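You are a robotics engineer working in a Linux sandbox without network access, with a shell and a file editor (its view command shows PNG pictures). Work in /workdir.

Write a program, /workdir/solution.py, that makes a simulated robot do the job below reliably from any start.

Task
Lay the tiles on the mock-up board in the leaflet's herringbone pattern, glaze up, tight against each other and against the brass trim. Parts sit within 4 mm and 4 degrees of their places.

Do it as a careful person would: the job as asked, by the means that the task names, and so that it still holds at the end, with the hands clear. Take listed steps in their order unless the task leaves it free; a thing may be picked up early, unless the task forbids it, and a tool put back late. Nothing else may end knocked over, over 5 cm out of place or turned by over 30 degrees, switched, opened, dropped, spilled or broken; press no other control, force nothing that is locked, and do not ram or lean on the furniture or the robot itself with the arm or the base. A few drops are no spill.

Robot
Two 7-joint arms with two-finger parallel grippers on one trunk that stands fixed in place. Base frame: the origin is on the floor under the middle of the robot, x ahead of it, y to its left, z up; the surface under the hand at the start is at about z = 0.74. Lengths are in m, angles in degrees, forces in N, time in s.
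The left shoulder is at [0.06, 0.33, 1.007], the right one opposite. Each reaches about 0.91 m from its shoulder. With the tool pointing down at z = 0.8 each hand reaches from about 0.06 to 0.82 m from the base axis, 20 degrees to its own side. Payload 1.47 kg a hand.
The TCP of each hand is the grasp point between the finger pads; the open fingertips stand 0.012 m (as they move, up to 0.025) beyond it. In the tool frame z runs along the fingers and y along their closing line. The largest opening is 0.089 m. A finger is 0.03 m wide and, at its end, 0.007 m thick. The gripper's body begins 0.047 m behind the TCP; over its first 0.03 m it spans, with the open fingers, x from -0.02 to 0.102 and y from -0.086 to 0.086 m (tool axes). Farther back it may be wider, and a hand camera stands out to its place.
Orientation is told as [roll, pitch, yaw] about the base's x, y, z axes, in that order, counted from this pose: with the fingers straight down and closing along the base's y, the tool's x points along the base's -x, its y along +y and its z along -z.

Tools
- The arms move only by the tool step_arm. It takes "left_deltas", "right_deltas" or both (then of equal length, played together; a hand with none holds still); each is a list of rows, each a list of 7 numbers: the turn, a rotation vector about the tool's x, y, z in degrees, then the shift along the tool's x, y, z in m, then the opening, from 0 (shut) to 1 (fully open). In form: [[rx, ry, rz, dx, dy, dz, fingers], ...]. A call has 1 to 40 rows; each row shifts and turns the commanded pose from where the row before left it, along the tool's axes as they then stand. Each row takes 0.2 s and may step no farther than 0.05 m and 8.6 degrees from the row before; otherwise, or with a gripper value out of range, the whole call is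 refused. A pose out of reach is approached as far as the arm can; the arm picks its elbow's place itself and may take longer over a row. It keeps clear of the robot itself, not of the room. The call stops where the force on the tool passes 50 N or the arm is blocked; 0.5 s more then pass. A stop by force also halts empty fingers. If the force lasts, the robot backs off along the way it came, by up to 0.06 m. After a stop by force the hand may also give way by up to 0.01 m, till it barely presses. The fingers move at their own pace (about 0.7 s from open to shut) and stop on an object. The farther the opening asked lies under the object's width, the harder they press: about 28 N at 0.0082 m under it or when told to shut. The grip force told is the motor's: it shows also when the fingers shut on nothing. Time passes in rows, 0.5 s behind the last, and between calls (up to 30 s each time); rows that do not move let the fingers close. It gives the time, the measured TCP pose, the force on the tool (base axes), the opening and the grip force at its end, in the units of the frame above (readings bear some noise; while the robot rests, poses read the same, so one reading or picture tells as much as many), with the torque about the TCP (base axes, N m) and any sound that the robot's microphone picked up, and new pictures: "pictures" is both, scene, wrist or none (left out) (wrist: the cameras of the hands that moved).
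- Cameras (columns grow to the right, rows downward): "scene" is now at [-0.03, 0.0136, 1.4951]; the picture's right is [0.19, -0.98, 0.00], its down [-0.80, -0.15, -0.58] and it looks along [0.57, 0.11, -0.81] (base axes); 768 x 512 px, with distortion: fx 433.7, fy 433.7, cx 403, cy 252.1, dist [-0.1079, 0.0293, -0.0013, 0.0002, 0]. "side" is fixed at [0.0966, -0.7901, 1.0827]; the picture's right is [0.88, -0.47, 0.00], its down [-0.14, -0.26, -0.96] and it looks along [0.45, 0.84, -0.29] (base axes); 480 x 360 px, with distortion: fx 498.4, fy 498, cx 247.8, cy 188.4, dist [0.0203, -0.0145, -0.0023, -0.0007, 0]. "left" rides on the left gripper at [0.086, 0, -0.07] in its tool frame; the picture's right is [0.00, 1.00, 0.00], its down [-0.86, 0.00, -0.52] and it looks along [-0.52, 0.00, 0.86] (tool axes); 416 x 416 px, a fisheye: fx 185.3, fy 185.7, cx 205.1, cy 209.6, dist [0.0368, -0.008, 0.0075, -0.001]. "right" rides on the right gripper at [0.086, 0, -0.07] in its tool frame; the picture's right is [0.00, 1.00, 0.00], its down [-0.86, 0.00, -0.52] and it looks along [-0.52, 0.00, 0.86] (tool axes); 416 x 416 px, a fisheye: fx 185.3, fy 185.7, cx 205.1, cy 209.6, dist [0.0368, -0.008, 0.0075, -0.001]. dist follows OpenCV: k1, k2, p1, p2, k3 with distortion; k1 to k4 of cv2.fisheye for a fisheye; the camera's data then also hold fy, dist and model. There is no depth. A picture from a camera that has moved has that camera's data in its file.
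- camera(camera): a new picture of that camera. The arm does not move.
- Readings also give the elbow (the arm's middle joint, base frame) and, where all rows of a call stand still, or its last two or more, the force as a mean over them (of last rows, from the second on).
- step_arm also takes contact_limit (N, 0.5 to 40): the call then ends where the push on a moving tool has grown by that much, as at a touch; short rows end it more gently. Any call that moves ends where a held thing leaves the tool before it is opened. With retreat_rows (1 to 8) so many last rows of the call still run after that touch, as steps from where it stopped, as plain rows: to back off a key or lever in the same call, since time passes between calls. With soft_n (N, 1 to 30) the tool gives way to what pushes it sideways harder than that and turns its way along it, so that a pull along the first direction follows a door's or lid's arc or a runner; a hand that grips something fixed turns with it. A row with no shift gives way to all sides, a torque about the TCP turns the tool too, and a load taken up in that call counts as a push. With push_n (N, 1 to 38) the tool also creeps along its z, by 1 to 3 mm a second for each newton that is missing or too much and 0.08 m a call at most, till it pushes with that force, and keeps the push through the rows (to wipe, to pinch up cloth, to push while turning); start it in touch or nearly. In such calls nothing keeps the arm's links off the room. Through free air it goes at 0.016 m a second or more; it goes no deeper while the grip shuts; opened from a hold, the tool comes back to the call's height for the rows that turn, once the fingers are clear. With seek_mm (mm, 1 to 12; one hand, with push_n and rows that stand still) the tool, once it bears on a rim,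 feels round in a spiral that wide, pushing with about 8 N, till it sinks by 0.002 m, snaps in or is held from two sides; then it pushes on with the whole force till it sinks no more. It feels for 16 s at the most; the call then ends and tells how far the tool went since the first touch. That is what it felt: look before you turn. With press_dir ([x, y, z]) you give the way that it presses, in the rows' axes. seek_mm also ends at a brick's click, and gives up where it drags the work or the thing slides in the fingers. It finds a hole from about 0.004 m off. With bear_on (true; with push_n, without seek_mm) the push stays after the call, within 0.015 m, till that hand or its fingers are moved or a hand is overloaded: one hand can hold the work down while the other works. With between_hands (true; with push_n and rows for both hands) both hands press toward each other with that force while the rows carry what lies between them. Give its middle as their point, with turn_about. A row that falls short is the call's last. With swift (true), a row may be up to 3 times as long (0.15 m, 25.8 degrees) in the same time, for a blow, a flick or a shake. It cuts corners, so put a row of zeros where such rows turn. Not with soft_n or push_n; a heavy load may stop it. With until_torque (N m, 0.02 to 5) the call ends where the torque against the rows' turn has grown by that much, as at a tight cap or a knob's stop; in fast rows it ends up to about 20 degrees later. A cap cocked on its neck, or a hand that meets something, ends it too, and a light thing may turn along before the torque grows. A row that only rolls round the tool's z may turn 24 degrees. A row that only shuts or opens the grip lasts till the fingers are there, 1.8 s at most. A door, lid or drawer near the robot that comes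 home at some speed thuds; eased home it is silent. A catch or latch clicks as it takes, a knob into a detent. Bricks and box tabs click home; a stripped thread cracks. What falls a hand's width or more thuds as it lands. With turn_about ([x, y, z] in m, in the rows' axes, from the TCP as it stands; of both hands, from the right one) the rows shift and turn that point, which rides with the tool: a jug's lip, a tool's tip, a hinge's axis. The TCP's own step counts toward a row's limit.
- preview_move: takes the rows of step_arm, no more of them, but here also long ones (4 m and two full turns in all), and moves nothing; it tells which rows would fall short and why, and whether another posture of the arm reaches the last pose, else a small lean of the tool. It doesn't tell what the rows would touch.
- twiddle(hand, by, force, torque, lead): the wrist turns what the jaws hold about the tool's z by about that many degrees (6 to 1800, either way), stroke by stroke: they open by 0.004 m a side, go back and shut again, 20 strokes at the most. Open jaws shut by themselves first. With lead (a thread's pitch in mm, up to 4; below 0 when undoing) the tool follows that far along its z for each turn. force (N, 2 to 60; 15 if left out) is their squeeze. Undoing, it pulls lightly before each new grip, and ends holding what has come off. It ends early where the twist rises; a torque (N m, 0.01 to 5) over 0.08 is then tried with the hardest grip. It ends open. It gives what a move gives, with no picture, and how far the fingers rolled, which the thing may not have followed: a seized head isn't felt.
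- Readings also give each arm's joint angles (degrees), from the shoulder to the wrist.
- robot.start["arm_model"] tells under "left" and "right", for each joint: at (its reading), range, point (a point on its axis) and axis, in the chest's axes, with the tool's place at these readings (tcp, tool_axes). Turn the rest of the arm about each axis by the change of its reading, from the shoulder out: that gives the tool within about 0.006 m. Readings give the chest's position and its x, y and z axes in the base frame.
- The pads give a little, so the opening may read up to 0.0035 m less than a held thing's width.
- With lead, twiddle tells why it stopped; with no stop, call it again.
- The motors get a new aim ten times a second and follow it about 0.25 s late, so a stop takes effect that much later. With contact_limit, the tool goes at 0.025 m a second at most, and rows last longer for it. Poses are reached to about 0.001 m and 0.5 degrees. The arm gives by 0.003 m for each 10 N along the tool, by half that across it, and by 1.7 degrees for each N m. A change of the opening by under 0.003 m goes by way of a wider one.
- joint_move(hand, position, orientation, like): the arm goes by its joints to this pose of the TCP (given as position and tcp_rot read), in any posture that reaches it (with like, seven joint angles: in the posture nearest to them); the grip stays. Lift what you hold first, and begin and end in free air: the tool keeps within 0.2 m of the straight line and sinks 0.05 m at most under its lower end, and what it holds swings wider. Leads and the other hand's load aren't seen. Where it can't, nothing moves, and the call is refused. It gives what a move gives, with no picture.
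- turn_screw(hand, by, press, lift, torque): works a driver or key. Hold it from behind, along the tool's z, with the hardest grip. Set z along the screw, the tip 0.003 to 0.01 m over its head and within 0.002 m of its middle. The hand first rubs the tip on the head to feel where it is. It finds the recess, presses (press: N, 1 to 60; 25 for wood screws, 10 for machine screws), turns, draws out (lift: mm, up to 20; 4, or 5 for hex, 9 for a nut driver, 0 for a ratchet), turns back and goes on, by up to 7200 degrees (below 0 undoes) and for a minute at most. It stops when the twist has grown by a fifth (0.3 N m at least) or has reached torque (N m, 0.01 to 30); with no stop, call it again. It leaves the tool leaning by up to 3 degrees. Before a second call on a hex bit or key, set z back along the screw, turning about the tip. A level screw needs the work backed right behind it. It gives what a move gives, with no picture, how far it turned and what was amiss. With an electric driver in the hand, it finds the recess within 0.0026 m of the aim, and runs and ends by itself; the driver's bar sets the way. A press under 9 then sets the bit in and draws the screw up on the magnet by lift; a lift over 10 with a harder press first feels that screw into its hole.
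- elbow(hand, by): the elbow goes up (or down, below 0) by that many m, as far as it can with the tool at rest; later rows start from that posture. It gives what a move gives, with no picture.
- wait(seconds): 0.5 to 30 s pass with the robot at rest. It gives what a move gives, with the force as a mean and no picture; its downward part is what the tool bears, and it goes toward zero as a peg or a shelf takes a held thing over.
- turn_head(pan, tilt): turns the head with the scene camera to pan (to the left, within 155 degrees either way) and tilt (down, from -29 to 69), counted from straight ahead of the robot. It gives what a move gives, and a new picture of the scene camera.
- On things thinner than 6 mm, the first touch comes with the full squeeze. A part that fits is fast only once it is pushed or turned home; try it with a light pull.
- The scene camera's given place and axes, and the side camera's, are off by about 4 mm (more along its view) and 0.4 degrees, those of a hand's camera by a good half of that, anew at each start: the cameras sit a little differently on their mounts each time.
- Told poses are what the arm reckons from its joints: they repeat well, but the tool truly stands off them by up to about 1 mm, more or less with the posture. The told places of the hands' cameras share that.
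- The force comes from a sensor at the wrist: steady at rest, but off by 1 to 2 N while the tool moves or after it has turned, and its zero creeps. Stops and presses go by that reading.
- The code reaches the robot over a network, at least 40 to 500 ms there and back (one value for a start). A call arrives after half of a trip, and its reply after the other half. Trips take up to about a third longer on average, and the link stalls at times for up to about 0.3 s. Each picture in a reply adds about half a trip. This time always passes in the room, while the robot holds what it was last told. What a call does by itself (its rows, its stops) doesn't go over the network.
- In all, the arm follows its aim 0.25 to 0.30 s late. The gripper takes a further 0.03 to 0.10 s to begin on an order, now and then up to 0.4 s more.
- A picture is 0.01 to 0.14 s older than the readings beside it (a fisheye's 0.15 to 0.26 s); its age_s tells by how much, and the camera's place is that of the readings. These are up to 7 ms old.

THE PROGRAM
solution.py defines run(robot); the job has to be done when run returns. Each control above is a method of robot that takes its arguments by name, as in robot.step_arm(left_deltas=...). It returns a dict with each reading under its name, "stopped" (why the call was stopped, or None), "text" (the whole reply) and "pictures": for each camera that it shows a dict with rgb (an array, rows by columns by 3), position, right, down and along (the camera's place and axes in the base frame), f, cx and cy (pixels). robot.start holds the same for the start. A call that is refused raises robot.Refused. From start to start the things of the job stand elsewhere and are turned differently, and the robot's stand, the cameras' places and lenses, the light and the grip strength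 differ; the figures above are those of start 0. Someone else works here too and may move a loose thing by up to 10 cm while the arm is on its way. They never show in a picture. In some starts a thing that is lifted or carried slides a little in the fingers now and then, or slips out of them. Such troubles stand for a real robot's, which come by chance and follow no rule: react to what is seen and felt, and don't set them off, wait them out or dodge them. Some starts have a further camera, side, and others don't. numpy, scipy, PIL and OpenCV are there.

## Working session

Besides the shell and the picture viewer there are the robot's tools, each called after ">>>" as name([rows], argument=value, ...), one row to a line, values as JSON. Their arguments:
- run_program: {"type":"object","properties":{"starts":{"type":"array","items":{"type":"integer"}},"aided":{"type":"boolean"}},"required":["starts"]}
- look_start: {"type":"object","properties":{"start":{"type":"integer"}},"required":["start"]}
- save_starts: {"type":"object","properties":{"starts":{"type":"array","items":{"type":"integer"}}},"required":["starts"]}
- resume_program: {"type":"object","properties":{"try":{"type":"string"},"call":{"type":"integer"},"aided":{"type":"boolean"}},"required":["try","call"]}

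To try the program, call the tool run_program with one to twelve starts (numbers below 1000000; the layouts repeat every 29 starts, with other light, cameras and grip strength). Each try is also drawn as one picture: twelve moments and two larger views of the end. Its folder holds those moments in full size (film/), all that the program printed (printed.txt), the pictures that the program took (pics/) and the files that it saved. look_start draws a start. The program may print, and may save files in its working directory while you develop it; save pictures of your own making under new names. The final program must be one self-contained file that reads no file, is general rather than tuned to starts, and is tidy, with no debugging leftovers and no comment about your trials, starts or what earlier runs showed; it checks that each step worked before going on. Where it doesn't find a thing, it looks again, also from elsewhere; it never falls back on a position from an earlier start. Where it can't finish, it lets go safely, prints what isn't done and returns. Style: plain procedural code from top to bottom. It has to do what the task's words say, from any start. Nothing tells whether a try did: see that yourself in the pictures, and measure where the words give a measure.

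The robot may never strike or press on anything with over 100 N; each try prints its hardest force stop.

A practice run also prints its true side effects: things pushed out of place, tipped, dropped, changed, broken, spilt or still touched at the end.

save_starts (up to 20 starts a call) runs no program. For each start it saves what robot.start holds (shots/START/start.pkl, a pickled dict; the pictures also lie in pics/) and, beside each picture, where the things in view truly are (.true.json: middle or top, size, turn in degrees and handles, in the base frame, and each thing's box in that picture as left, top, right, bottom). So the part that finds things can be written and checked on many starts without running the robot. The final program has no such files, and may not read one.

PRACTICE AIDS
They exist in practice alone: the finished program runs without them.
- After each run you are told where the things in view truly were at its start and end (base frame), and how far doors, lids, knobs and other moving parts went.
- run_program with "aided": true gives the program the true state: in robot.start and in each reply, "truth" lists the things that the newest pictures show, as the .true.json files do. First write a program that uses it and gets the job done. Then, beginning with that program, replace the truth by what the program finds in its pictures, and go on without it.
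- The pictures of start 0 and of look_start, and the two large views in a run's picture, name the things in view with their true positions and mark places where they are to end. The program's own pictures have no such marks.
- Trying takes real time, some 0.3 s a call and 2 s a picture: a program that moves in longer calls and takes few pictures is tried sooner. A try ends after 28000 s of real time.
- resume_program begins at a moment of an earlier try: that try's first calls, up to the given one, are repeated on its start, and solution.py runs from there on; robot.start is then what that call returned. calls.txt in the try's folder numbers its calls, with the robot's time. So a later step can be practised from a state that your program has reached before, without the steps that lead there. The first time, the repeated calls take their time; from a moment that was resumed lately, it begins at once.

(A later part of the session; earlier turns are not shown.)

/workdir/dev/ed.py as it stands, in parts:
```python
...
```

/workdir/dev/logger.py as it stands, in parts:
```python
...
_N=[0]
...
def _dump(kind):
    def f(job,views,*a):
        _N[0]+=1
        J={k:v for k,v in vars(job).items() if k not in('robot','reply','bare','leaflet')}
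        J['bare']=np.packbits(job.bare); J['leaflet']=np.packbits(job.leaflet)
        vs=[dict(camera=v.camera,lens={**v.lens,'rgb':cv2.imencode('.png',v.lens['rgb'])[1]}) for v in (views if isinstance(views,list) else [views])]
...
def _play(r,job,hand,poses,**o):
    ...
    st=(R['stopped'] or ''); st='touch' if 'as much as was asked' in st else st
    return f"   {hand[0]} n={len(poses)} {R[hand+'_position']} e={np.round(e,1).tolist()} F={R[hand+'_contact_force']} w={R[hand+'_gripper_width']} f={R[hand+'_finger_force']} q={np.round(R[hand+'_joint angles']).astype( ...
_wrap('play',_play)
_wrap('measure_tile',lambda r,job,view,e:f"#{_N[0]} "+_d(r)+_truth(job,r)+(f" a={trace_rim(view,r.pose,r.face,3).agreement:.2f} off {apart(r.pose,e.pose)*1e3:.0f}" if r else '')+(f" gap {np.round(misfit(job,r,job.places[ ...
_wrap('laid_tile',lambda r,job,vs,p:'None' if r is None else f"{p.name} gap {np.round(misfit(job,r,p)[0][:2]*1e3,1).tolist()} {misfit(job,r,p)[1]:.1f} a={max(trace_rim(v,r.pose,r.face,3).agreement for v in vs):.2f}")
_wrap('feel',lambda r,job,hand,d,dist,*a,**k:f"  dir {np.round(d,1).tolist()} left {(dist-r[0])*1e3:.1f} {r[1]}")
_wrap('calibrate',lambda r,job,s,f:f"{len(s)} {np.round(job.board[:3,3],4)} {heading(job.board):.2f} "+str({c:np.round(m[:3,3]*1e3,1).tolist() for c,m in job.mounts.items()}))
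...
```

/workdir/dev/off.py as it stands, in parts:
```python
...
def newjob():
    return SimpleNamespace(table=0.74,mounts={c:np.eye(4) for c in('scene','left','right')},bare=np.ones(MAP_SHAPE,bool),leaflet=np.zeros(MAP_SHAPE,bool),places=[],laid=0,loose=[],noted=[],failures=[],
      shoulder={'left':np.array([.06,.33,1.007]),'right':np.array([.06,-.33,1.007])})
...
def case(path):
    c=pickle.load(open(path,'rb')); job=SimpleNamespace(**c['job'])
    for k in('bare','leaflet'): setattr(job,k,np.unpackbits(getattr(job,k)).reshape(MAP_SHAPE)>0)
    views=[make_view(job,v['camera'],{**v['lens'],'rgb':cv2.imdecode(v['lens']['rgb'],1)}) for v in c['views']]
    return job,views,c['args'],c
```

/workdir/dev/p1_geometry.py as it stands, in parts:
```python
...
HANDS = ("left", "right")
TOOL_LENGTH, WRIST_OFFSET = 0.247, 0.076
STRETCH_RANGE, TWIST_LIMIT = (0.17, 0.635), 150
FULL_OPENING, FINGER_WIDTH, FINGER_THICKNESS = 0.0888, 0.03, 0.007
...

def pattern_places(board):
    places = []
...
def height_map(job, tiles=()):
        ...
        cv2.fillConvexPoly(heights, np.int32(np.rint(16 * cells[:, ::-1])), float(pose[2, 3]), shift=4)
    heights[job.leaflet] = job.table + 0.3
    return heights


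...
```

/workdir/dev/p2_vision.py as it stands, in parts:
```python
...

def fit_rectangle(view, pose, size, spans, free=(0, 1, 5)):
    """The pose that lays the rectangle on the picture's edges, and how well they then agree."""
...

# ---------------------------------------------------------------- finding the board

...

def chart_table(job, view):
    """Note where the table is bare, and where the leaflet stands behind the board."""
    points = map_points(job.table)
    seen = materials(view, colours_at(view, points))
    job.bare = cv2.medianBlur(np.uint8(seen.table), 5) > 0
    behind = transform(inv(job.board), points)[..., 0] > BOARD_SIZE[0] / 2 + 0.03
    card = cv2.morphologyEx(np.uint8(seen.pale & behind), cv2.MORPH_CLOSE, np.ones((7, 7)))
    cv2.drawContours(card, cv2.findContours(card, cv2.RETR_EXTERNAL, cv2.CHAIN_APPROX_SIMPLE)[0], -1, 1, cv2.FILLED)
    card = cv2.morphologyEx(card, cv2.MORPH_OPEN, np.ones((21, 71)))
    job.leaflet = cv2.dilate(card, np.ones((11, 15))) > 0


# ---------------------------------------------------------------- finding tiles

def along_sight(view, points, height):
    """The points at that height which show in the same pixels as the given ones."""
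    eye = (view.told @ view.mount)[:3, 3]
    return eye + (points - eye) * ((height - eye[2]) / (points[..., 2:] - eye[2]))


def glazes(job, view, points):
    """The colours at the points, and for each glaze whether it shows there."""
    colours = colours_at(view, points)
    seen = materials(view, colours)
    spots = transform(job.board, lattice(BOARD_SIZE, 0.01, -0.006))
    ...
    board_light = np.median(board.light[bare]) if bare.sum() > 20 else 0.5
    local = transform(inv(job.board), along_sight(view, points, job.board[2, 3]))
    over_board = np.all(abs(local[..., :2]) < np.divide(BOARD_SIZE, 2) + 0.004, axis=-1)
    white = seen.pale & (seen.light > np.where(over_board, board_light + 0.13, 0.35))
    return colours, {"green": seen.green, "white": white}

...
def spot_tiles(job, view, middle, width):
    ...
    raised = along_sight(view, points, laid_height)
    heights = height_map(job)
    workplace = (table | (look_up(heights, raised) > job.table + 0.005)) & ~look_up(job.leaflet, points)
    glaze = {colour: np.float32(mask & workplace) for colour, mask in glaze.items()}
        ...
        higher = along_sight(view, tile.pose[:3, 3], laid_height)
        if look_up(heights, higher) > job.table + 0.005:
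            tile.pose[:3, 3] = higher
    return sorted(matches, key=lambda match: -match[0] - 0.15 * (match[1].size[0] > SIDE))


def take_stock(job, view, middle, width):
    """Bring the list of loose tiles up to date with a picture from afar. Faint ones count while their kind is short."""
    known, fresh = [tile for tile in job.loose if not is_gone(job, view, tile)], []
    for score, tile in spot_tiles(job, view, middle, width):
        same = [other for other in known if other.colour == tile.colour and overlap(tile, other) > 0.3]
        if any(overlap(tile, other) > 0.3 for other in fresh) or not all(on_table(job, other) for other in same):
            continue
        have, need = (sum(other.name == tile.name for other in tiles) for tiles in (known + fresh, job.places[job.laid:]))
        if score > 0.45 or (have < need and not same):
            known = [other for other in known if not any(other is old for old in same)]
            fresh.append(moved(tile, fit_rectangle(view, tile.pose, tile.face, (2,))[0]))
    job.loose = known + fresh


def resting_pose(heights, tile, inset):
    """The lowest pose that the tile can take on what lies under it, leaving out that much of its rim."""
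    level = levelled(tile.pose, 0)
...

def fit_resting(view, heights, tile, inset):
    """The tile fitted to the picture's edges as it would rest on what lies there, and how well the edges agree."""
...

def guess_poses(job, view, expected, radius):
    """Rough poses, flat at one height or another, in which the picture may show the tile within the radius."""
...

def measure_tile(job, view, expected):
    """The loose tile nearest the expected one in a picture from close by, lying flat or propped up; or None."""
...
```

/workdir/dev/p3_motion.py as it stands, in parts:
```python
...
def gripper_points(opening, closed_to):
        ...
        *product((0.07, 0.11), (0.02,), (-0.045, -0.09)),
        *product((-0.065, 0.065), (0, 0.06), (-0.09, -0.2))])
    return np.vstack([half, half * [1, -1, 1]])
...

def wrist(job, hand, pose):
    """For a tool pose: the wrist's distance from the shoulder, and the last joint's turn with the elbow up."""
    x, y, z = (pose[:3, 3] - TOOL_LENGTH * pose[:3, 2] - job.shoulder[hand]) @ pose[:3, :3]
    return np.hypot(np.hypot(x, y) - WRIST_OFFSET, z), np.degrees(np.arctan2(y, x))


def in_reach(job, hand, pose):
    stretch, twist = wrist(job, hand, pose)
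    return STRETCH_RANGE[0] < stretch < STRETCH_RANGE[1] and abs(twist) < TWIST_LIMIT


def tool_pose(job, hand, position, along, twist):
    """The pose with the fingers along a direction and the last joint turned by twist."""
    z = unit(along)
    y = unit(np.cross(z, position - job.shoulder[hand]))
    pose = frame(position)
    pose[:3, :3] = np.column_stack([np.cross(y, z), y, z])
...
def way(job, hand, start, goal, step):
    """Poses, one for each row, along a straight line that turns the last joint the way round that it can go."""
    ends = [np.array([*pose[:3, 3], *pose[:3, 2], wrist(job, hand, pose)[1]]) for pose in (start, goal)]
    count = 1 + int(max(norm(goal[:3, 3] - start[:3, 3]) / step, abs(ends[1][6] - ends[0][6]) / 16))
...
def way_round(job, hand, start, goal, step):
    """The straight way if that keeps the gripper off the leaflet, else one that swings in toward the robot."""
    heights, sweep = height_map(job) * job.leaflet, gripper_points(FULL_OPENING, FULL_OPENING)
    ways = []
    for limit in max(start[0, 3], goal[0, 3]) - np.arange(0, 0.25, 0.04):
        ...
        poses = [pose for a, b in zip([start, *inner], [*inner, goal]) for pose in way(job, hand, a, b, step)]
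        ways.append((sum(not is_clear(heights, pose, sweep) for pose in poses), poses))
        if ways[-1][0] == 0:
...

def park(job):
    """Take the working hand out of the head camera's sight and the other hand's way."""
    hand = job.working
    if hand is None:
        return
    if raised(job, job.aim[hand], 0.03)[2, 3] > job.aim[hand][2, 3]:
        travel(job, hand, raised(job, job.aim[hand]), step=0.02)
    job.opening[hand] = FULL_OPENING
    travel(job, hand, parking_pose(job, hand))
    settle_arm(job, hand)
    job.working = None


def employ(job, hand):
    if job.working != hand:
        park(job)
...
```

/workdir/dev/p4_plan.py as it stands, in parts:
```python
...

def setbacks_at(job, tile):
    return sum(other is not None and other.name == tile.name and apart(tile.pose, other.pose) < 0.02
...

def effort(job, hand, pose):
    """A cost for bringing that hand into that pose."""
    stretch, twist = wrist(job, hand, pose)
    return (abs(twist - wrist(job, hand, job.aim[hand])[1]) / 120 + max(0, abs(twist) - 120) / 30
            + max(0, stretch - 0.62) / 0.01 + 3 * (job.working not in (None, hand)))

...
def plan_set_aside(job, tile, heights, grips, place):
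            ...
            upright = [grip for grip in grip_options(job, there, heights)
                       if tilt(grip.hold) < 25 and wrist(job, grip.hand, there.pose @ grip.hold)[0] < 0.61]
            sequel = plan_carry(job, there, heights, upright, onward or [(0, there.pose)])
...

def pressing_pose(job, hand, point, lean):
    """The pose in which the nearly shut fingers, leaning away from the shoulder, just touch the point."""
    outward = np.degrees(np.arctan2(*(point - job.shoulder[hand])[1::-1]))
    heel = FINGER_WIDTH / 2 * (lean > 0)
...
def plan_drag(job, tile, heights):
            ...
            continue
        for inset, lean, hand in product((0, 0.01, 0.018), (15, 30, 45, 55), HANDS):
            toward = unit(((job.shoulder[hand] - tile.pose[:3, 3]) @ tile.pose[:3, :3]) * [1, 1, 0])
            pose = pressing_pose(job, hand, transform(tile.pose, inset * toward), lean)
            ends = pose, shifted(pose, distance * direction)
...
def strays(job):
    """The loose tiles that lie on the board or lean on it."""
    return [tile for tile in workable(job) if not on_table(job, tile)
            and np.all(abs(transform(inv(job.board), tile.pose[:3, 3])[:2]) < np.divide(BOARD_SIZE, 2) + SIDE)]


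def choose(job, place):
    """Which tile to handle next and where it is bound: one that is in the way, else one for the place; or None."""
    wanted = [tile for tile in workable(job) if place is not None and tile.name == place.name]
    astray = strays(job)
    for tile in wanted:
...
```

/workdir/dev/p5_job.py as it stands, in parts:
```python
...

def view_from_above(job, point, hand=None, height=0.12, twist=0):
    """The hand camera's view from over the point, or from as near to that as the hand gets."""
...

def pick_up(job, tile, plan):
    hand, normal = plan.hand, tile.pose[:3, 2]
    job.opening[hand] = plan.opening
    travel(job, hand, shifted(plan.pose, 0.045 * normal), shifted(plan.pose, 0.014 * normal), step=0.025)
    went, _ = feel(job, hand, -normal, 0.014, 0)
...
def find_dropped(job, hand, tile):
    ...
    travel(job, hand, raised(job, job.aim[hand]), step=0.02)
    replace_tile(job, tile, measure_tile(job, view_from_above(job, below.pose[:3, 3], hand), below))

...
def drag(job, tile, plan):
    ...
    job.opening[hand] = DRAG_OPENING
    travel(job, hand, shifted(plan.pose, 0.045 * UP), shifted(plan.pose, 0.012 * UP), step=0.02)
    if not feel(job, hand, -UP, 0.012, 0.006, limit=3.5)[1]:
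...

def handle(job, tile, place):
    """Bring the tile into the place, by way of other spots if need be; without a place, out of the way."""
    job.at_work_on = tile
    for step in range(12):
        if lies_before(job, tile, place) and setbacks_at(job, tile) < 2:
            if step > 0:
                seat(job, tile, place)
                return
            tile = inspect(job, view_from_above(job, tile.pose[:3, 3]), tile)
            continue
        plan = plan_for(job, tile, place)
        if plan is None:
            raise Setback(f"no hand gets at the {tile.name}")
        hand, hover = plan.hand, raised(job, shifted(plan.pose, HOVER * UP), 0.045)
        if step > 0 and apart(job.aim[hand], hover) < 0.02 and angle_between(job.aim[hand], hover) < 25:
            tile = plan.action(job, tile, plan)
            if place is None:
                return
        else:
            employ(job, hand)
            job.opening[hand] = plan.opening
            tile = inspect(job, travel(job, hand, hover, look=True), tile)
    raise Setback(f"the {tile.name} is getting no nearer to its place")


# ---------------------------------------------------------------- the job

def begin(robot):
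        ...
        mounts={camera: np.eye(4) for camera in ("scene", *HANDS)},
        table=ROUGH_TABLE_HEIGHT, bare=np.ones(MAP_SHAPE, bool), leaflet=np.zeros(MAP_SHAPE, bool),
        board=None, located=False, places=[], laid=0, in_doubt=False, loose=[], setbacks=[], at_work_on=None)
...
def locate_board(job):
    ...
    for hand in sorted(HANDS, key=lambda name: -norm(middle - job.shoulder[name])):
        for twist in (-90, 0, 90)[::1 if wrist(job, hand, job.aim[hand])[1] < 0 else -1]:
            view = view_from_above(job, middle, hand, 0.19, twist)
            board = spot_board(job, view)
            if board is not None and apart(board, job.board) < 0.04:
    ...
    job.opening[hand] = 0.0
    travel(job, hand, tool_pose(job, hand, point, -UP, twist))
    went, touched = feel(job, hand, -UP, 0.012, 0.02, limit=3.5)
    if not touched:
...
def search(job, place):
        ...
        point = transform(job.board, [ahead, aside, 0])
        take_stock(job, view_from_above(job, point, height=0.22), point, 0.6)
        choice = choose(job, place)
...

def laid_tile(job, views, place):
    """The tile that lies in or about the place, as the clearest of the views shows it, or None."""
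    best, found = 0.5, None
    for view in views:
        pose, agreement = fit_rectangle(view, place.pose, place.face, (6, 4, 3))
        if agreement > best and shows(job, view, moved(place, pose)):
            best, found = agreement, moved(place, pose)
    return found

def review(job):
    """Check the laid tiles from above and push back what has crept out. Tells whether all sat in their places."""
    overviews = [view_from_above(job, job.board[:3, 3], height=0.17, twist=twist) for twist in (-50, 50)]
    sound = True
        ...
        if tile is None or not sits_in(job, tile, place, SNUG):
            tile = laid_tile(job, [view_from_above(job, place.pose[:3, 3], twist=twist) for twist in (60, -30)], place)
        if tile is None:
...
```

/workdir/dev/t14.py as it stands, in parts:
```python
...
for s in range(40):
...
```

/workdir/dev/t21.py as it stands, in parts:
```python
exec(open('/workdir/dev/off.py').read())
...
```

View /workdir/pics/z.png

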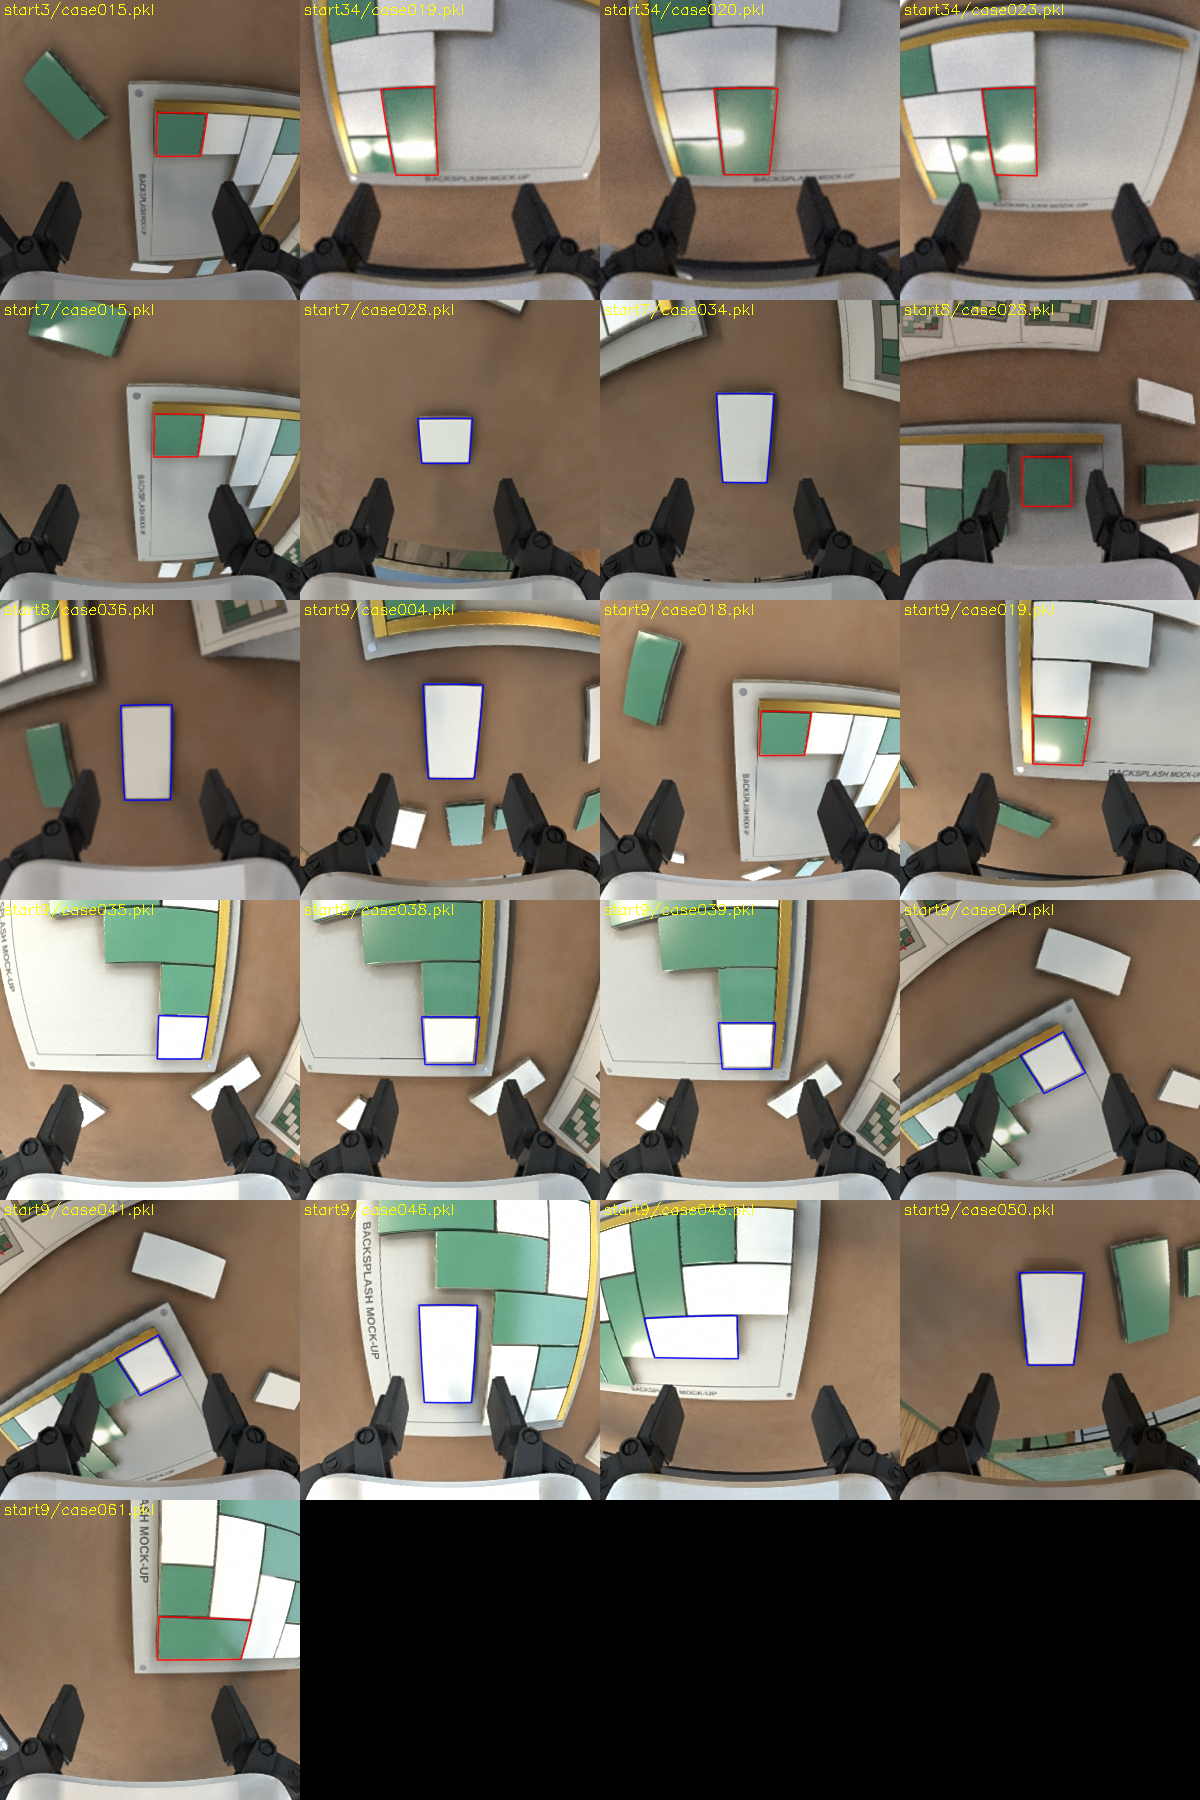

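```bash
cd /workdir; cat > dev/t22.py <<'E'
exec(open('/workdir/dev/off.py').read())
ims=[]
for s in range(29):
    job=newjob(); v=V(job,f'shots/{s}/pics/000_scene')
    P=map_points(.74)[150:520,250:950]; im=np.uint8(colours_at(v,P))[::-1,::-1,::-1]; im=cv2.resize(im,(280,148),interpolation=cv2.INTER_AREA)
    cv2.putText(im,str(s),(3,14),0,.5,(0,255,255)); ims.append(im)
ims.append(ims[0]*0)
top=np.vstack([np.hstack(ims[i:i+5]) for i in range(0,30,5)])
a=cv2.imread('runs/009_start6/pics/004_scene.png')[40:250,330:590]; b=cv2.imread('start0/pics/000_side.png')
row=np.hstack([cv2.resize(a,(650,525),interpolation=cv2.INTER_CUBIC),cv2.resize(b,(750,525))])
cv2.imwrite('pics/z.png',np.vstack([row,top]))
E
python3 dev/t22.py
```

```text
(no output)
```

View /workdir/pics/z.png

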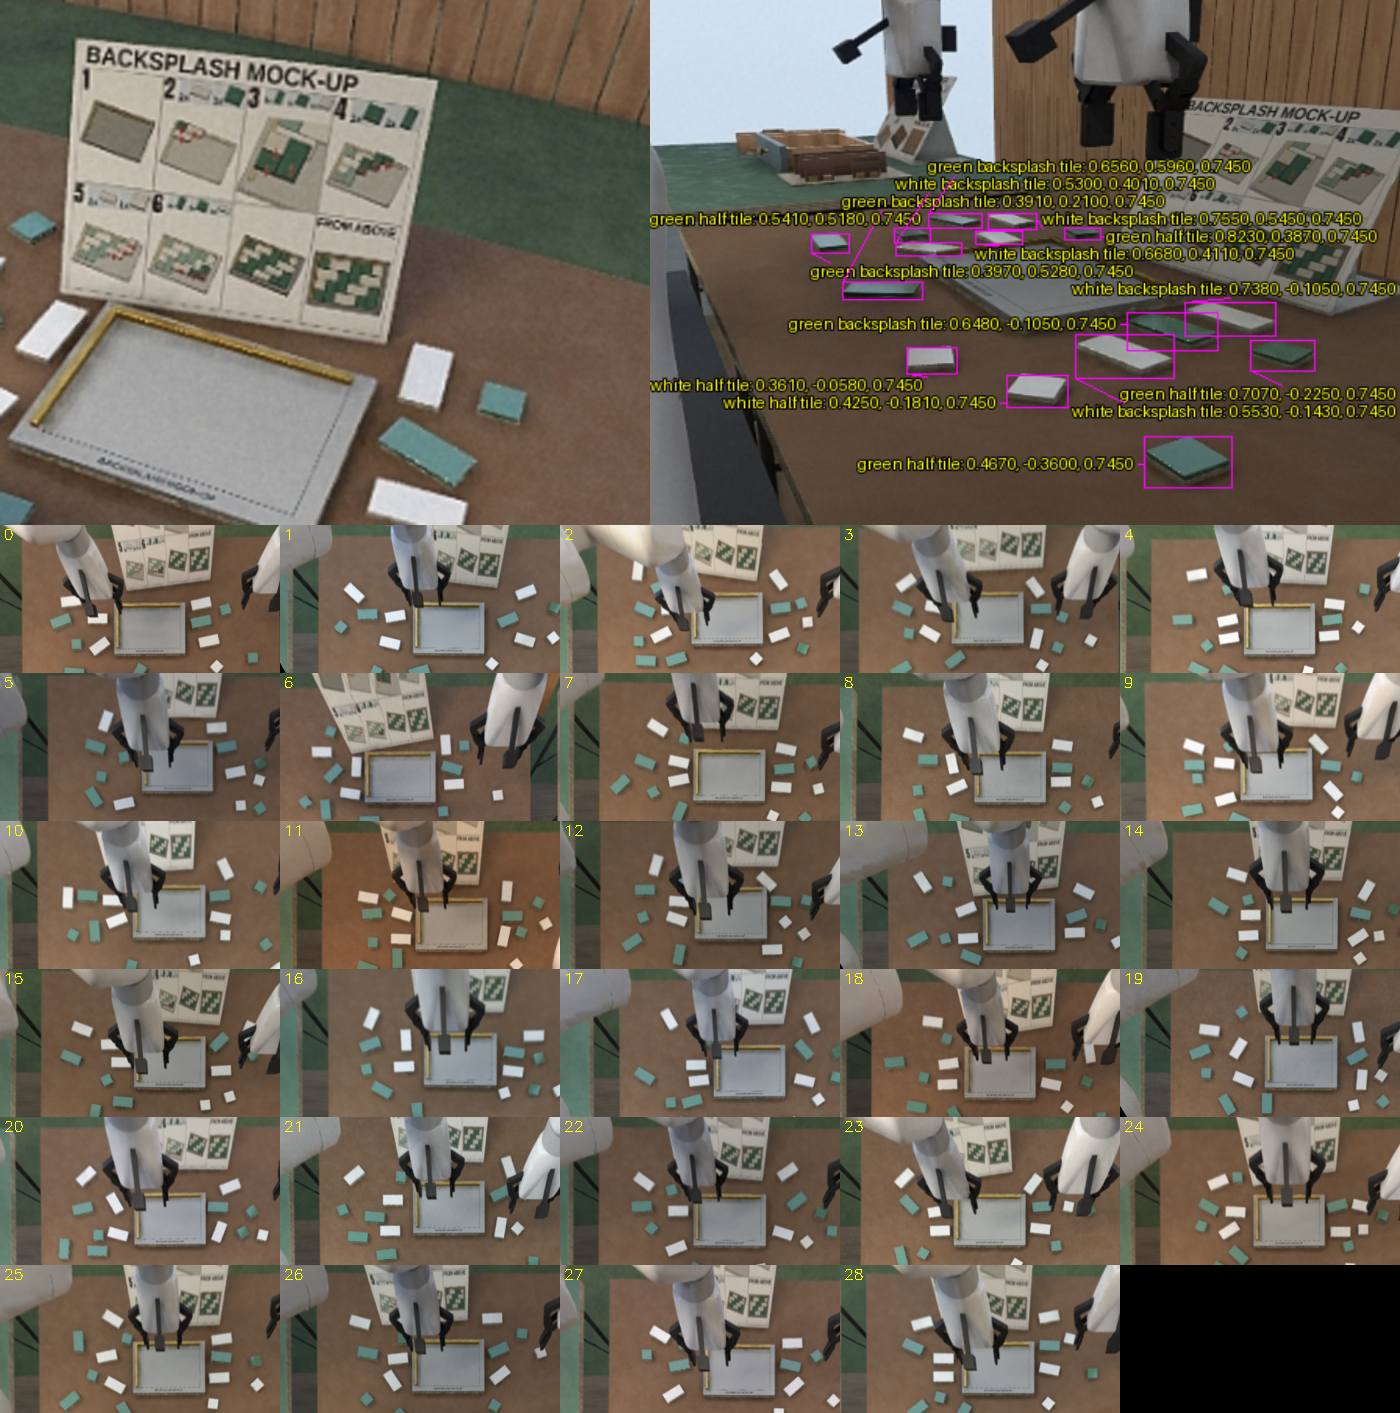

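```bash
cd /workdir; cat > dev/t23.py <<'E'
exec(open('/workdir/dev/off.py').read())
job=newjob(); v=V(job,'runs/009_start6/pics/004_scene')
px=(np.array([[78,38],[438,80],[387,343],[60,290]])+.5)/2.5-.5+[330,40]
def pts(x):
    F=frame([x[0],x[1],.742],yaw=x[2])@frame(pitch=-x[3]); return transform(F,[[x[5],x[4]/2,0],[x[5],-x[4]/2,0],[0,-x[4]/2,0],[0,x[4]/2,0]])
r=least_squares(lambda x:(project(v,pts(x))-px).ravel(),[.8,.35,8,60,.42,.3]); print(r.x,r.fun,pts(r.x))
E
python3 dev/t23.py; cat dev/t7.py; cat dev/t14.py; python3 - <<'E'
import pickle,numpy as np
s=pickle.load(open('/workdir/shots/0/start.pkl','rb')); m=s['arm_model']['left']; P=np.array(m['point']); print(P, m['range']); print(np.linalg.norm(P[3]-P[1]),np.linalg.norm(P[5]-P[3]))
E
```

```text
[ 0.7739  0.3347 10.4676 58.9379  0.419   0.2988] [ 0.0493 -0.1265  0.1929  0.1624 -0.1899 -0.2891 -0.0782  0.2523] [[0.8874 0.5687 0.998 ]
 [0.9636 0.1567 0.998 ]
 [0.8119 0.1287 0.742 ]
 [0.7358 0.5407 0.742 ]]
exec(open('dev/off.py').read())
L=pickle.load(open('dev/layouts.pkl','rb'))
def sim(s,dx=0,dy=0,verbose=True):
    job=newjob(); b,T=L[s]; job.board=frame([round((b[0]-.01)/.05)*.05+.01+dx,round(b[1]/.05)*.05+dy,.758]); job.places=pattern_places(job.board)
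    P=map_points(.74)-job.board[:3,3]; job.bare=(P[...,0]>-.4)&(P[...,0]<.45)&(abs(P[...,1]+.03)<.6); job.leaflet=(P[...,0]>.235)&(P[...,1]<.13)&(P[...,1]>-.2)
    job.loose=[moved(t,shifted(t.pose,[dx,dy,0])) for t in map(truetile,T)]; job.setbacks=[]; out=[]; tm=0
    for it in range(40):
        if job.laid==15: break
        job.working=None; job.aim={h:parking_pose(job,h) for h in HANDS}; place=job.places[job.laid]
        t=time.time(); c=choose(job,place); tm=max(tm,time.time()-t)
        if c is None: out.append('STUCK'); break
        tile,goal,plan=c; job.working=plan.hand
        tile=replace_tile(job,tile,moved(tile,plan.spot)); tag=plan.hand[0]+(f'{tilt(plan.pose):.0f}' if tilt(plan.pose)>1 else '')
        if lies_before(job,tile,goal):
            job.aim[plan.hand]=plan.spot@plan.hold; gap=misfit(job,tile,place)[0]; tag+='+'*round(gap[:2].sum()/.015-2)
            for axis in np.argsort(-gap[:2]):
                p=plan_push(job,tile,place,axis)
                if p is None: tag+='NOPUSH'; continue
                if p.hand!=job.working or tilt(p.pose)>1: tag+=f'/{p.hand[0]}{"xy"[axis]}{tilt(p.pose):.0f}'
                job.working=p.hand; job.aim[p.hand]=p.pose; gap[axis]=0
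                tile = replace_tile(job, tile, moved(tile, shifted(place.pose, -job.board[:3, :2] @ gap[:2])))
            replace_tile(job,tile,None); job.laid+=1; out.append(tag)
        else: out.append(('(drag ' if plan.action is drag else '(via ' if goal else '(ASIDE ')+tag+')')
    if verbose or job.laid<15 or 'NOPUSH' in ''.join(out): print(s,job.board[:2,3],' '.join(out),f'{tm:.1f}s')
if __name__=='__main__':
    for s in range(29): sim(s)
exec(open('/workdir/dev/off.py').read())
bad=0
for s in range(40):
    job=newjob(); job.setbacks=[]; v=V(job,f'shots/{s}/pics/000_scene'); job.board=spot_board(job,v)
    if job.board is None: print(s,'no board'); continue
    a=trace_rim(v,job.board,BOARD_SIZE,3).agreement
    job.places=pattern_places(job.board); chart_table(job,v); take_stock(job,v,job.board[:3,3],1.4)
    TT=[truetile(t) for t in json.load(open(f'shots/{s}/pics/000_scene.true.json'))['things']]
    wrong=[desc(t) for t in job.loose if not any(t.name==u.name and apart(t.pose,u.pose)<.015 for u in TT)]
    print(s,f'{a:.2f}',len(TT),len(job.loose),wrong)
[[0.06   0.33   0.    ]
 [0.06   0.33   0.    ]
 [0.0523 0.4822 0.2503]
 [0.1004 0.4649 0.2622]
 [0.4079 0.2967 0.2408]
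 [0.4079 0.2967 0.2408]
 [0.4703 0.2532 0.1439]] [[-175.0, 175.0], [-116.0, 118.0], [-175.0, 175.0], [-3.0, 181.0], [-175.0, 175.0], [-95.0, 178.0], [-175.0, 175.0]]
0.29762226059218083 0.3511487576512267
```

```bash
cd /workdir; mkdir -p dev/old2; cp dev/p[0-9]_*.py dev/old2/; python3 - <<'E'
exec(open('dev/ed.py').read())
import re
# geometry
sub(p1,"TOOL_LENGTH, WRIST_OFFSET = 0.247, 0.076\nSTRETCH_RANGE, TWIST_LIMIT = (0.17, 0.635), 150",
 "UPPER_ARM, FOREARM, WRIST_OFFSET, TOOL_LENGTH = 0.298, 0.351, 0.076, 0.247\nSTRETCH_RANGE, TWIST_LIMIT, LEAST_BEND = (0.17, 0.635), 150, 27")
sub(p1,"    heights[job.leaflet] = job.table + 0.3\n    return heights\n","    return np.maximum(heights, job.leaflet)\n")
# vision
cut(p2,"def fit_rectangle(","# ---------------------------------------------------------------- finding the board",'''def fit_rectangle(views, pose, size, spans, free=(0, 1, 5)):
    """The pose that lays the rectangle on the pictures' edges, and how well these then agree."""
    def errors(x):
        return np.concatenate([0.03 * x, *(rim_errors(view, pose @ nudge(x, free), rim) for view, rim in rims)])

    for span in spans:
        rims = [(view, trace_rim(view, pose, size, span)) for view in views]
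        fit = least_squares(errors, np.zeros(len(free)), loss="cauchy", f_scale=span / 3, max_nfev=12, ftol=1e-3)
        pose = pose @ nudge(fit.x, free)
    return pose, np.median([trace_rim(view, pose, size, 3).agreement for view in views])


''')
for p in (p2,p5):
    s=open(p).read().replace("fit_rectangle(view,","fit_rectangle([view],"); open(p,'w').write(s)
cut(p2,"def chart_table(","# ---------------------------------------------------------------- finding tiles",'''def chart_table(job, view):
    """Note where the table is bare, what the leaflet behind the board hides, and the wedge that it stands in."""
    points = map_points(job.table)
    seen = materials(view, colours_at(view, points))
    job.bare = cv2.medianBlur(np.uint8(seen.table), 5) > 0
    behind = transform(inv(job.board), points)[..., 0] > BOARD_SIZE[0] / 2 + 0.03
    card = cv2.morphologyEx(np.uint8(seen.pale & behind), cv2.MORPH_CLOSE, np.ones((7, 7)))
    cv2.drawContours(card, cv2.findContours(card, cv2.RETR_EXTERNAL, cv2.CHAIN_APPROX_SIMPLE)[0], -1, 1, cv2.FILLED)
    job.hidden = cv2.morphologyEx(card, cv2.MORPH_OPEN, np.ones((21, 71))) > 0
    if not job.hidden.any():
        return
    feet = []
    for yaw in range(-30, 31, 2):
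        turn = job.board @ frame(yaw=yaw)
        depth, aside, _ = transform(inv(turn), points[job.hidden]).T
        feet.append((turn @ frame([depth.min(), 0, 0]), aside[depth < depth.min() + 0.02]))
    foot, span = max(feet, key=lambda entry: len(entry[1]))
    depth, aside, _ = np.moveaxis(transform(inv(foot), points), -1, 0)
    span = aside[job.hidden & (depth < 0.05)]
    within = (depth > -0.01) & (aside > span.min() - 0.01) & (aside < span.max() + 0.01)
    job.leaflet = np.float32(within * (job.table + np.minimum(0.04 + 2 * depth, 0.3)))


''')
sub(p2,"seen.light > np.where(over_board, board_light + 0.13, 0.35))","seen.light > np.where(over_board, min(board_light + 0.13, np.log(250) - view.table_tone[0]), 0.35))")
sub(p2,"~look_up(job.leaflet, points)","~look_up(job.hidden, points)")
sub(p2,'''    heights = height_map(job)
    workplace = (table | (look_up(heights, raised) > job.table + 0.005)) &''','''    workplace = (table | over_board(job, raised)) &''')
sub(p2,"        if look_up(heights, higher) > job.table + 0.005:","        if over_board(job, higher):")
sub(p2,'''    local = transform(inv(job.board), along_sight(view, points, job.board[2, 3]))
    over_board = np.all(abs(local[..., :2]) < np.divide(BOARD_SIZE, 2) + 0.004, axis=-1)
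    white = seen.pale & (seen.light > np.where(over_board, min(board_light + 0.13, np.log(250) - view.table_tone[0]), 0.35))
''','''    brighter = min(board_light + 0.13, np.log(250) - view.table_tone[0])
    before_board = over_board(job, along_sight(view, points, job.board[2, 3]), 0.004)
    white = seen.pale & (seen.light > np.where(before_board, brighter, 0.35))
''')
sub(p1,"def pattern_places(",'''def over_board(job, points, margin=0.0):
    return np.all(abs(transform(inv(job.board), points)[..., :2]) < np.divide(BOARD_SIZE, 2) + margin, axis=-1)


def setbacks_at(job, tile):
    return sum(other is not None and other.name == tile.name and apart(tile.pose, other.pose) < 0.02
               for other in job.setbacks)


def pattern_places(''')
cut(p4,"def setbacks_at(","def effort(","")
cut(p4,"    return [tile for tile in workable(job) if not on_table(job, tile)\n","\n\n\ndef choose","    return [tile for tile in workable(job) if not on_table(job, tile) and over_board(job, tile.pose[:3, 3], SIDE)]")
sub(p2,"    return sorted(matches, key=lambda match: -match[0] - 0.15 * (match[1].size[0] > SIDE))","    return sorted(matches, key=lambda match: 0.2 * setbacks_at(job, match[1]) - match[0] - 3 * match[1].size[0])")
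cut(p2,"def take_stock(","def resting_pose(",'''def take_stock(job, view, middle, width):
    """Bring the list of loose tiles up to date with a picture from afar, with no more of a kind than are to be laid."""
    known, fresh = [tile for tile in job.loose if not is_gone(job, view, tile)], []
    for score, tile in spot_tiles(job, view, middle, width):
        same = [other for other in known if other.colour == tile.colour and overlap(tile, other) > 0.3]
        rest = [other for other in known if not any(other is old for old in same)]
        better = all(score > 0.45 and on_table(job, other) and tile.size >= other.size for other in same)
        have = sum(other.name == tile.name and setbacks_at(job, other) < 2 for other in rest + fresh)
        need = sum(place.name == tile.name for place in job.places[job.laid:])
        if better and have < need and all(overlap(tile, other) <= 0.3 for other in fresh):
            known = rest
            fresh.append(moved(tile, fit_rectangle([view], tile.pose, tile.face, (2,))[0]))
    job.loose = known + fresh


''')
cut(p2,"def fit_resting(","def guess_poses(",'''def hovering(tile, rest):
    """How high each of the tile's corners is over where it would be in the resting pose."""
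    return (transform(tile.pose, corners(tile.size)) - transform(rest, corners(tile.size)))[:, 2]


def confirm_tile(job, view, expected):
    """The tile as one picture from close by shows it, if it lies flat and much as expected; else None."""
    pose, agreement = fit_rectangle([view], expected.pose, expected.face, (7, 4, 3))
    tile = moved(expected, pose)
    at_rest = max(abs(hovering(tile, resting_pose(surroundings(job, expected), tile, 0.005)))) < 0.001
    return tile if agreement > 0.62 and at_rest and tilt(pose) < 1 and shows(job, view, tile) else None


def support(job, views, tile):
    """How well most of the pictures bear the tile out, each of them allowed to be a little off."""
    return np.median([fit_rectangle([view], tile.pose, tile.face, (3,))[1] * shows(job, view, tile) for view in views])


''')
cut(p2,"def measure_tile(",None,'''def measure_tile(job, views, expected):
    """The loose tile nearest the expected one in pictures from several sides, lying flat or propped up; or None."""
    heights = surroundings(job, expected)
    best, found = -np.inf, None
    for guess in [expected, *(guess for view in views for guess in guess_poses(job, view, expected, 0.11))]:
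        tile = moved(guess, fit_rectangle(views, guess.pose, guess.face, (10, 7, 4, 3), range(6))[0])
        rests = [resting_pose(heights, tile, inset) for inset in (0.005, 0.001)]
        fitting = [rest for rest in rests if max(abs(hovering(tile, rest))) < 0.005]
        if fitting:
            tile = moved(tile, fit_rectangle(views, fitting[0], tile.face, (4, 3))[0])
        elif hovering(tile, rests[0]).mean() < 0:
            continue
        agreement = support(job, views, tile) - 0.15 * (not fitting)
        merit = agreement - 1.5 * apart(tile.pose, expected.pose)
        if agreement > 0.52 and merit > best:
            best, found = merit, tile
    return found

''')
# motion
cut(p3,"def wrist(","def tool_pose(",'''def wrist(job, hand, pose):
    """For a tool pose, with the elbow up: the wrist's distance from the shoulder, its twist and its bend."""
    x, y, z = (pose[:3, 3] - TOOL_LENGTH * pose[:3, 2] - job.shoulder[hand]) @ pose[:3, :3]
    across = np.hypot(x, y) - WRIST_OFFSET
    stretch = np.hypot(across, z)
    forearm = np.arccos(min(1, (FOREARM ** 2 + stretch ** 2 - UPPER_ARM ** 2) / (2 * FOREARM * stretch)))
    return SimpleNamespace(stretch=stretch, twist=np.degrees(np.arctan2(y, x)),
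                           bend=np.degrees(np.arctan2(across, z) - forearm))


def in_reach(job, hand, pose):
    arm = wrist(job, hand, pose)
    return STRETCH_RANGE[0] < arm.stretch < STRETCH_RANGE[1] and abs(arm.twist) < TWIST_LIMIT and arm.bend > LEAST_BEND


''')
sub(p4,'''    stretch, twist = wrist(job, hand, pose)
    return (abs(twist - wrist(job, hand, job.aim[hand])[1]) / 120 + max(0, abs(twist) - 120) / 30
            + max(0, stretch - 0.62) / 0.01''','''    arm = wrist(job, hand, pose)
    return (abs(arm.twist - wrist(job, hand, job.aim[hand]).twist) / 120 + max(0, abs(arm.twist) - 120) / 30
            + max(0, arm.stretch - 0.62) / 0.01''')
sub(p3,"wrist(job, hand, pose)[1]]","wrist(job, hand, pose).twist]")
sub(p4,"there.pose @ grip.hold)[0] <","there.pose @ grip.hold).stretch <")
sub(p3,'''    heights, sweep = height_map(job) * job.leaflet, gripper_points(FULL_OPENING, FULL_OPENING)
''','''    sweep = gripper_points(FULL_OPENING, FULL_OPENING)
''')
sub(p3,"sum(not is_clear(heights, pose, sweep) for pose in poses)","sum(not is_clear(job.leaflet, pose, sweep) for pose in poses)")
sub(p3,"(0, 0.06), (-0.09, -0.2))","(0, 0.06), (-0.09, -0.145, -0.2))")
cut(p3,"def park(","def employ(",'''def park(job):
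    """Take the working hand out of the head camera's sight and the other hand's way."""
    hand = job.working
    if hand is None:
        return
    with suppress(Setback):  # an arm that falls short on the straight way still gets there by its joints
        if raised(job, job.aim[hand], 0.03)[2, 3] > job.aim[hand][2, 3]:
            travel(job, hand, raised(job, job.aim[hand]), step=0.02)
        job.opening[hand] = FULL_OPENING
        travel(job, hand, parking_pose(job, hand))
    settle_arm(job, hand)
    job.working = None


''')
# plan
sub(p4,'''def pressing_pose(job, hand, point, lean):
    """The pose in which the nearly shut fingers, leaning away from the shoulder, just touch the point."""
    outward = np.degrees(np.arctan2(*(point - job.shoulder[hand])[1::-1]))''','''def pressing_pose(job, hand, point, lean, swing):
    """The pose in which the nearly shut fingers just touch the point, leaning away from the shoulder but for a swing."""
    outward = np.degrees(np.arctan2(*(point - job.shoulder[hand])[1::-1])) + swing''')
sub(p4,"for inset, lean, hand in product((0, 0.01, 0.018),","for swing, inset, lean, hand in product((0, 20, -20, 40, -40), (0, 0.01, 0.018),")
sub(p4,"inset * toward), lean)","inset * toward), lean, swing)")
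# job
cut(p5,"def view_from_above(","def pick_up(",'''def views_from_above(job, point, height=0.12, hand=None, twists=(-100, 0, 100)):
    """A hand camera's views from over the point, or from as near to that as the hand gets, one for each twist."""
    hand = hand or min(HANDS, key=lambda name: norm(point - job.shoulder[name]) - 0.08 * (name == job.working))
    employ(job, hand)
    job.opening[hand] = FULL_OPENING
    outward = (point - job.shoulder[hand]) * [1, 1, 0]
    sweep = gripper_points(FULL_OPENING, FULL_OPENING)
    views = []
    for twist in sorted(twists, reverse=bool(wrist(job, hand, job.aim[hand]).twist > 0)):
        for distance in np.arange(np.clip(norm(outward) - 0.02, 0.3, 0.68), 0.25, -0.02):
            position = np.append((job.shoulder[hand] + distance * unit(outward))[:2], job.board[2, 3] + height)
            pose = tool_pose(job, hand, position, -UP, twist)
            if is_clear(job.leaflet, shifted(pose, -0.04 * UP), sweep):
                break
        views.append(travel(job, hand, pose, look=True))
    return views


def inspect(job, view, tile):
    """Measure the tile in the view or, if it does not lie as expected, from three sides."""
    found = confirm_tile(job, view, tile) or measure_tile(job, views_from_above(job, tile.pose[:3, 3]), tile)
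    replace_tile(job, tile, found)
    if found is None:
        raise Setback(f"the {tile.name} is not where it was")
    return found


''')
sub(p5,"measure_tile(job, view_from_above(job, below.pose[:3, 3], hand), below)","measure_tile(job, views_from_above(job, below.pose[:3, 3], hand=hand), below)")
cut(p5,"def handle(","# ---------------------------------------------------------------- the job",'''def handle(job, tile, place):
    """Bring the tile into the place, by way of other spots if need be; without a place, out of the way."""
    job.at_work_on = tile
    for step in range(12):
        if lies_before(job, tile, place) and setbacks_at(job, tile) < 2:
            if step > 0:
                seat(job, tile, place)
                return
            tile = inspect(job, views_from_above(job, tile.pose[:3, 3], twists=(0,))[0], tile)
            continue
        plan = plan_for(job, tile, place)
        if plan is None:
            raise Setback(f"no hand gets at the {tile.name}")
        if step > 0 and plan.hand == job.working:
            tile = plan.action(job, tile, plan)
            if place is None:
                return
        else:
            employ(job, plan.hand)
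            job.opening[plan.hand] = plan.opening
            tile = inspect(job, travel(job, plan.hand, hover_pose(job, plan), look=True), tile)
    raise Setback(f"the {tile.name} is getting no nearer to its place")


''')
sub(p5,"def pick_up(",'''def hover_pose(job, plan):
    return raised(job, shifted(plan.pose, HOVER * UP), 0.045)


def pick_up(''')
sub(p5,"travel(job, hand, shifted(plan.pose, 0.045 * normal), shifted(plan.pose, 0.014 * normal), step=0.025)","travel(job, hand, hover_pose(job, plan), *(shifted(plan.pose, d * normal) for d in (0.04, 0.014)), step=0.025)")
sub(p5,"travel(job, hand, shifted(plan.pose, 0.045 * UP), shifted(plan.pose, 0.012 * UP), step=0.02)","travel(job, hand, hover_pose(job, plan), shifted(plan.pose, 0.012 * UP), step=0.02)")
sub(p5,"leaflet=np.zeros(MAP_SHAPE, bool),","hidden=np.zeros(MAP_SHAPE, bool),\n        leaflet=np.zeros(MAP_SHAPE, np.float32),")
sub(p5,'''        for twist in (-90, 0, 90)[::1 if wrist(job, hand, job.aim[hand])[1] < 0 else -1]:
            view = view_from_above(job, middle, hand, 0.19, twist)
''','''        for view in views_from_above(job, middle, 0.19, hand, (-90, 0, 90)):
''')
sub(p5,"tool_pose(job, hand, point, -UP, twist))\n    went","tool_pose(job, hand, point, -UP, wrist(job, hand, job.aim[hand]).twist))\n    went")
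sub(p5,"view_from_above(job, point, height=0.22), point","views_from_above(job, point, 0.22, twists=(0,))[0], point")
cut(p5,"def laid_tile(","def review(",'''def laid_tile(job, views, place):
    """The tile that the views show in or about the place, or None."""
    tile = moved(place, fit_rectangle(views, place.pose, place.face, (6, 4, 3))[0])
    return tile if support(job, views, tile) > 0.42 else None


''')
sub(p5,"[view_from_above(job, job.board[:3, 3], height=0.17, twist=twist) for twist in (-50, 50)]","views_from_above(job, job.board[:3, 3], 0.17)")
sub(p5,"[view_from_above(job, place.pose[:3, 3], twist=twist) for twist in (60, -30)]","views_from_above(job, place.pose[:3, 3])")
# dev tools
L='dev/logger.py'
sub(L,"'bare','leaflet')}","'bare','leaflet','hidden')}")
sub(L,"J['leaflet']=np.packbits(job.leaflet)","J['hidden']=np.packbits(job.hidden)")
sub(L,"np.round(wrist(job,hand,poses[-1]),3)","np.round(list(vars(wrist(job,hand,poses[-1])).values()),2)")
cut(L,"_wrap('measure_tile'","_wrap('feel'",'''for _n in('measure_tile','confirm_tile'): _wrap(_n,lambda r,job,v,e:f"#{_N[0]} "+_d(r)+_truth(job,r)+(f" a={support(job,v if isinstance(v,list) else [v],r):.2f} off {apart(r.pose,e.pose)*1e3:.0f}" if r else '')+(f" gap {np.round(misfit(job,r,job.places[job.laid])[0]*1e3,1).tolist()}" if r is not None and job.laid<15 and apart(r.pose,job.places[job.laid].pose)<.08 else ''),_dump(_n))
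_wrap('laid_tile',lambda r,job,vs,p:'None' if r is None else f"{p.name} gap {np.round(misfit(job,r,p)[0][:2]*1e3,1).tolist()} {misfit(job,r,p)[1]:.1f} a={support(job,vs,r):.2f}"+_truth(job,r),lambda job,vs,p:p is job.places[0] and _dump('laid')(job,vs,p))
''')
O='dev/off.py'
sub(O,"leaflet=np.zeros(MAP_SHAPE,bool),","leaflet=np.zeros(MAP_SHAPE,np.float32),hidden=np.zeros(MAP_SHAPE,bool),setbacks=[],")
sub(O,"    for k in('bare','leaflet'): setattr(job,k,np.unpackbits(getattr(job,k)).reshape(MAP_SHAPE)>0)\n","    if hasattr(job,'leaflet'): job.hidden=job.leaflet\n    job.leaflet=np.zeros(MAP_SHAPE,np.float32)\n    for k in('bare','hidden'): setattr(job,k,np.unpackbits(getattr(job,k)).reshape(MAP_SHAPE)>0)\n")
E
cat > dev/t24.py <<'E'
exec(open('/workdir/dev/off.py').read())
ims=[]
for r in sorted(glob.glob('runs/00[89]*')):
    S=sorted(glob.glob(r+'/pics/*scene.png'))
    job=newjob(); v=V(job,S[1][:-4]); job.board=spot_board(job,v); job.places=pattern_places(job.board); chart_table(job,v); take_stock(job,v,job.board[:3,3],1.4)
    im=np.uint8(colours_at(v,map_points(.74)))[:,:,::-1].copy()
    for m,c in((job.hidden,(255,0,0)),(job.leaflet>0,(0,0,255))): cv2.drawContours(im,cv2.findContours(np.uint8(m),0,1)[0],-1,c,2)
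    ims.append(cv2.resize(im[150:520,250:950][::-1,::-1],(420,222),interpolation=cv2.INTER_AREA))
    job.working=None; job.aim={h:parking_pose(job,h) for h in HANDS}
    out=[]
    for t in job.loose:
        p=plan_for(job,t,[p for p in job.places if p.name==t.name][-1]); out.append('NONE' if p is None else p.action.__name__[0]+p.hand[0]+'%.0f'%tilt(p.pose))
    print(r,len(job.loose),*out)
ims+=[ims[0]*0]*(-len(ims)%3)
cv2.imwrite('pics/z.png',np.vstack([np.hstack(ims[i:i+3]) for i in range(0,len(ims),3)]))
E
python3 dev/t24.py
```

```text
runs/008_start0 15 cl0 cl20 cr0 cl0 cr10 cr0 cl0 cl0 cr0 cl0 cl0 cr0 cl0 cr0 cl20
runs/008_start2 15 cl0 NONE cr30 cr0 cl0 cl0 cr0 cr0 cl0 cl0 cr0 cr0 cl0 cr0 cl20
runs/009_start3 15 cl0 cl0 cl0 cr30 dl30 cl10 cr20 cl0 cr0 cl0 cl0 cl0 cr0 cl0 cl10
runs/009_start34 15 cl40 cl0 NONE cr0 dl30 cr0 cl0 cr0 cr0 cl10 cr0 cl0 cr0 cl0 cr0
runs/009_start6 15 cl30 cl20 dl15 cl0 cl0 cl0 cl0 cl0 cl0 cl0 cr20 cl0 cl0 dl30 cl0
runs/009_start7 15 cr0 cl40 cl0 cl0 cr0 cl0 cl0 cr0 cl0 cr0 cr0 cr0 cl0 cr0 cl20
runs/009_start8 15 cr0 cr10 cl40 cl0 cl0 cl0 cl0 cr0 cr0 cr0 cl0 cl0 cl0 cr0 cl20
runs/009_start9 15 cl10 cl0 cl0 cl0 cr20 cl0 cr0 cr0 cl0 cl0 cr0 cl0 cr0 cl0 cl0
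```

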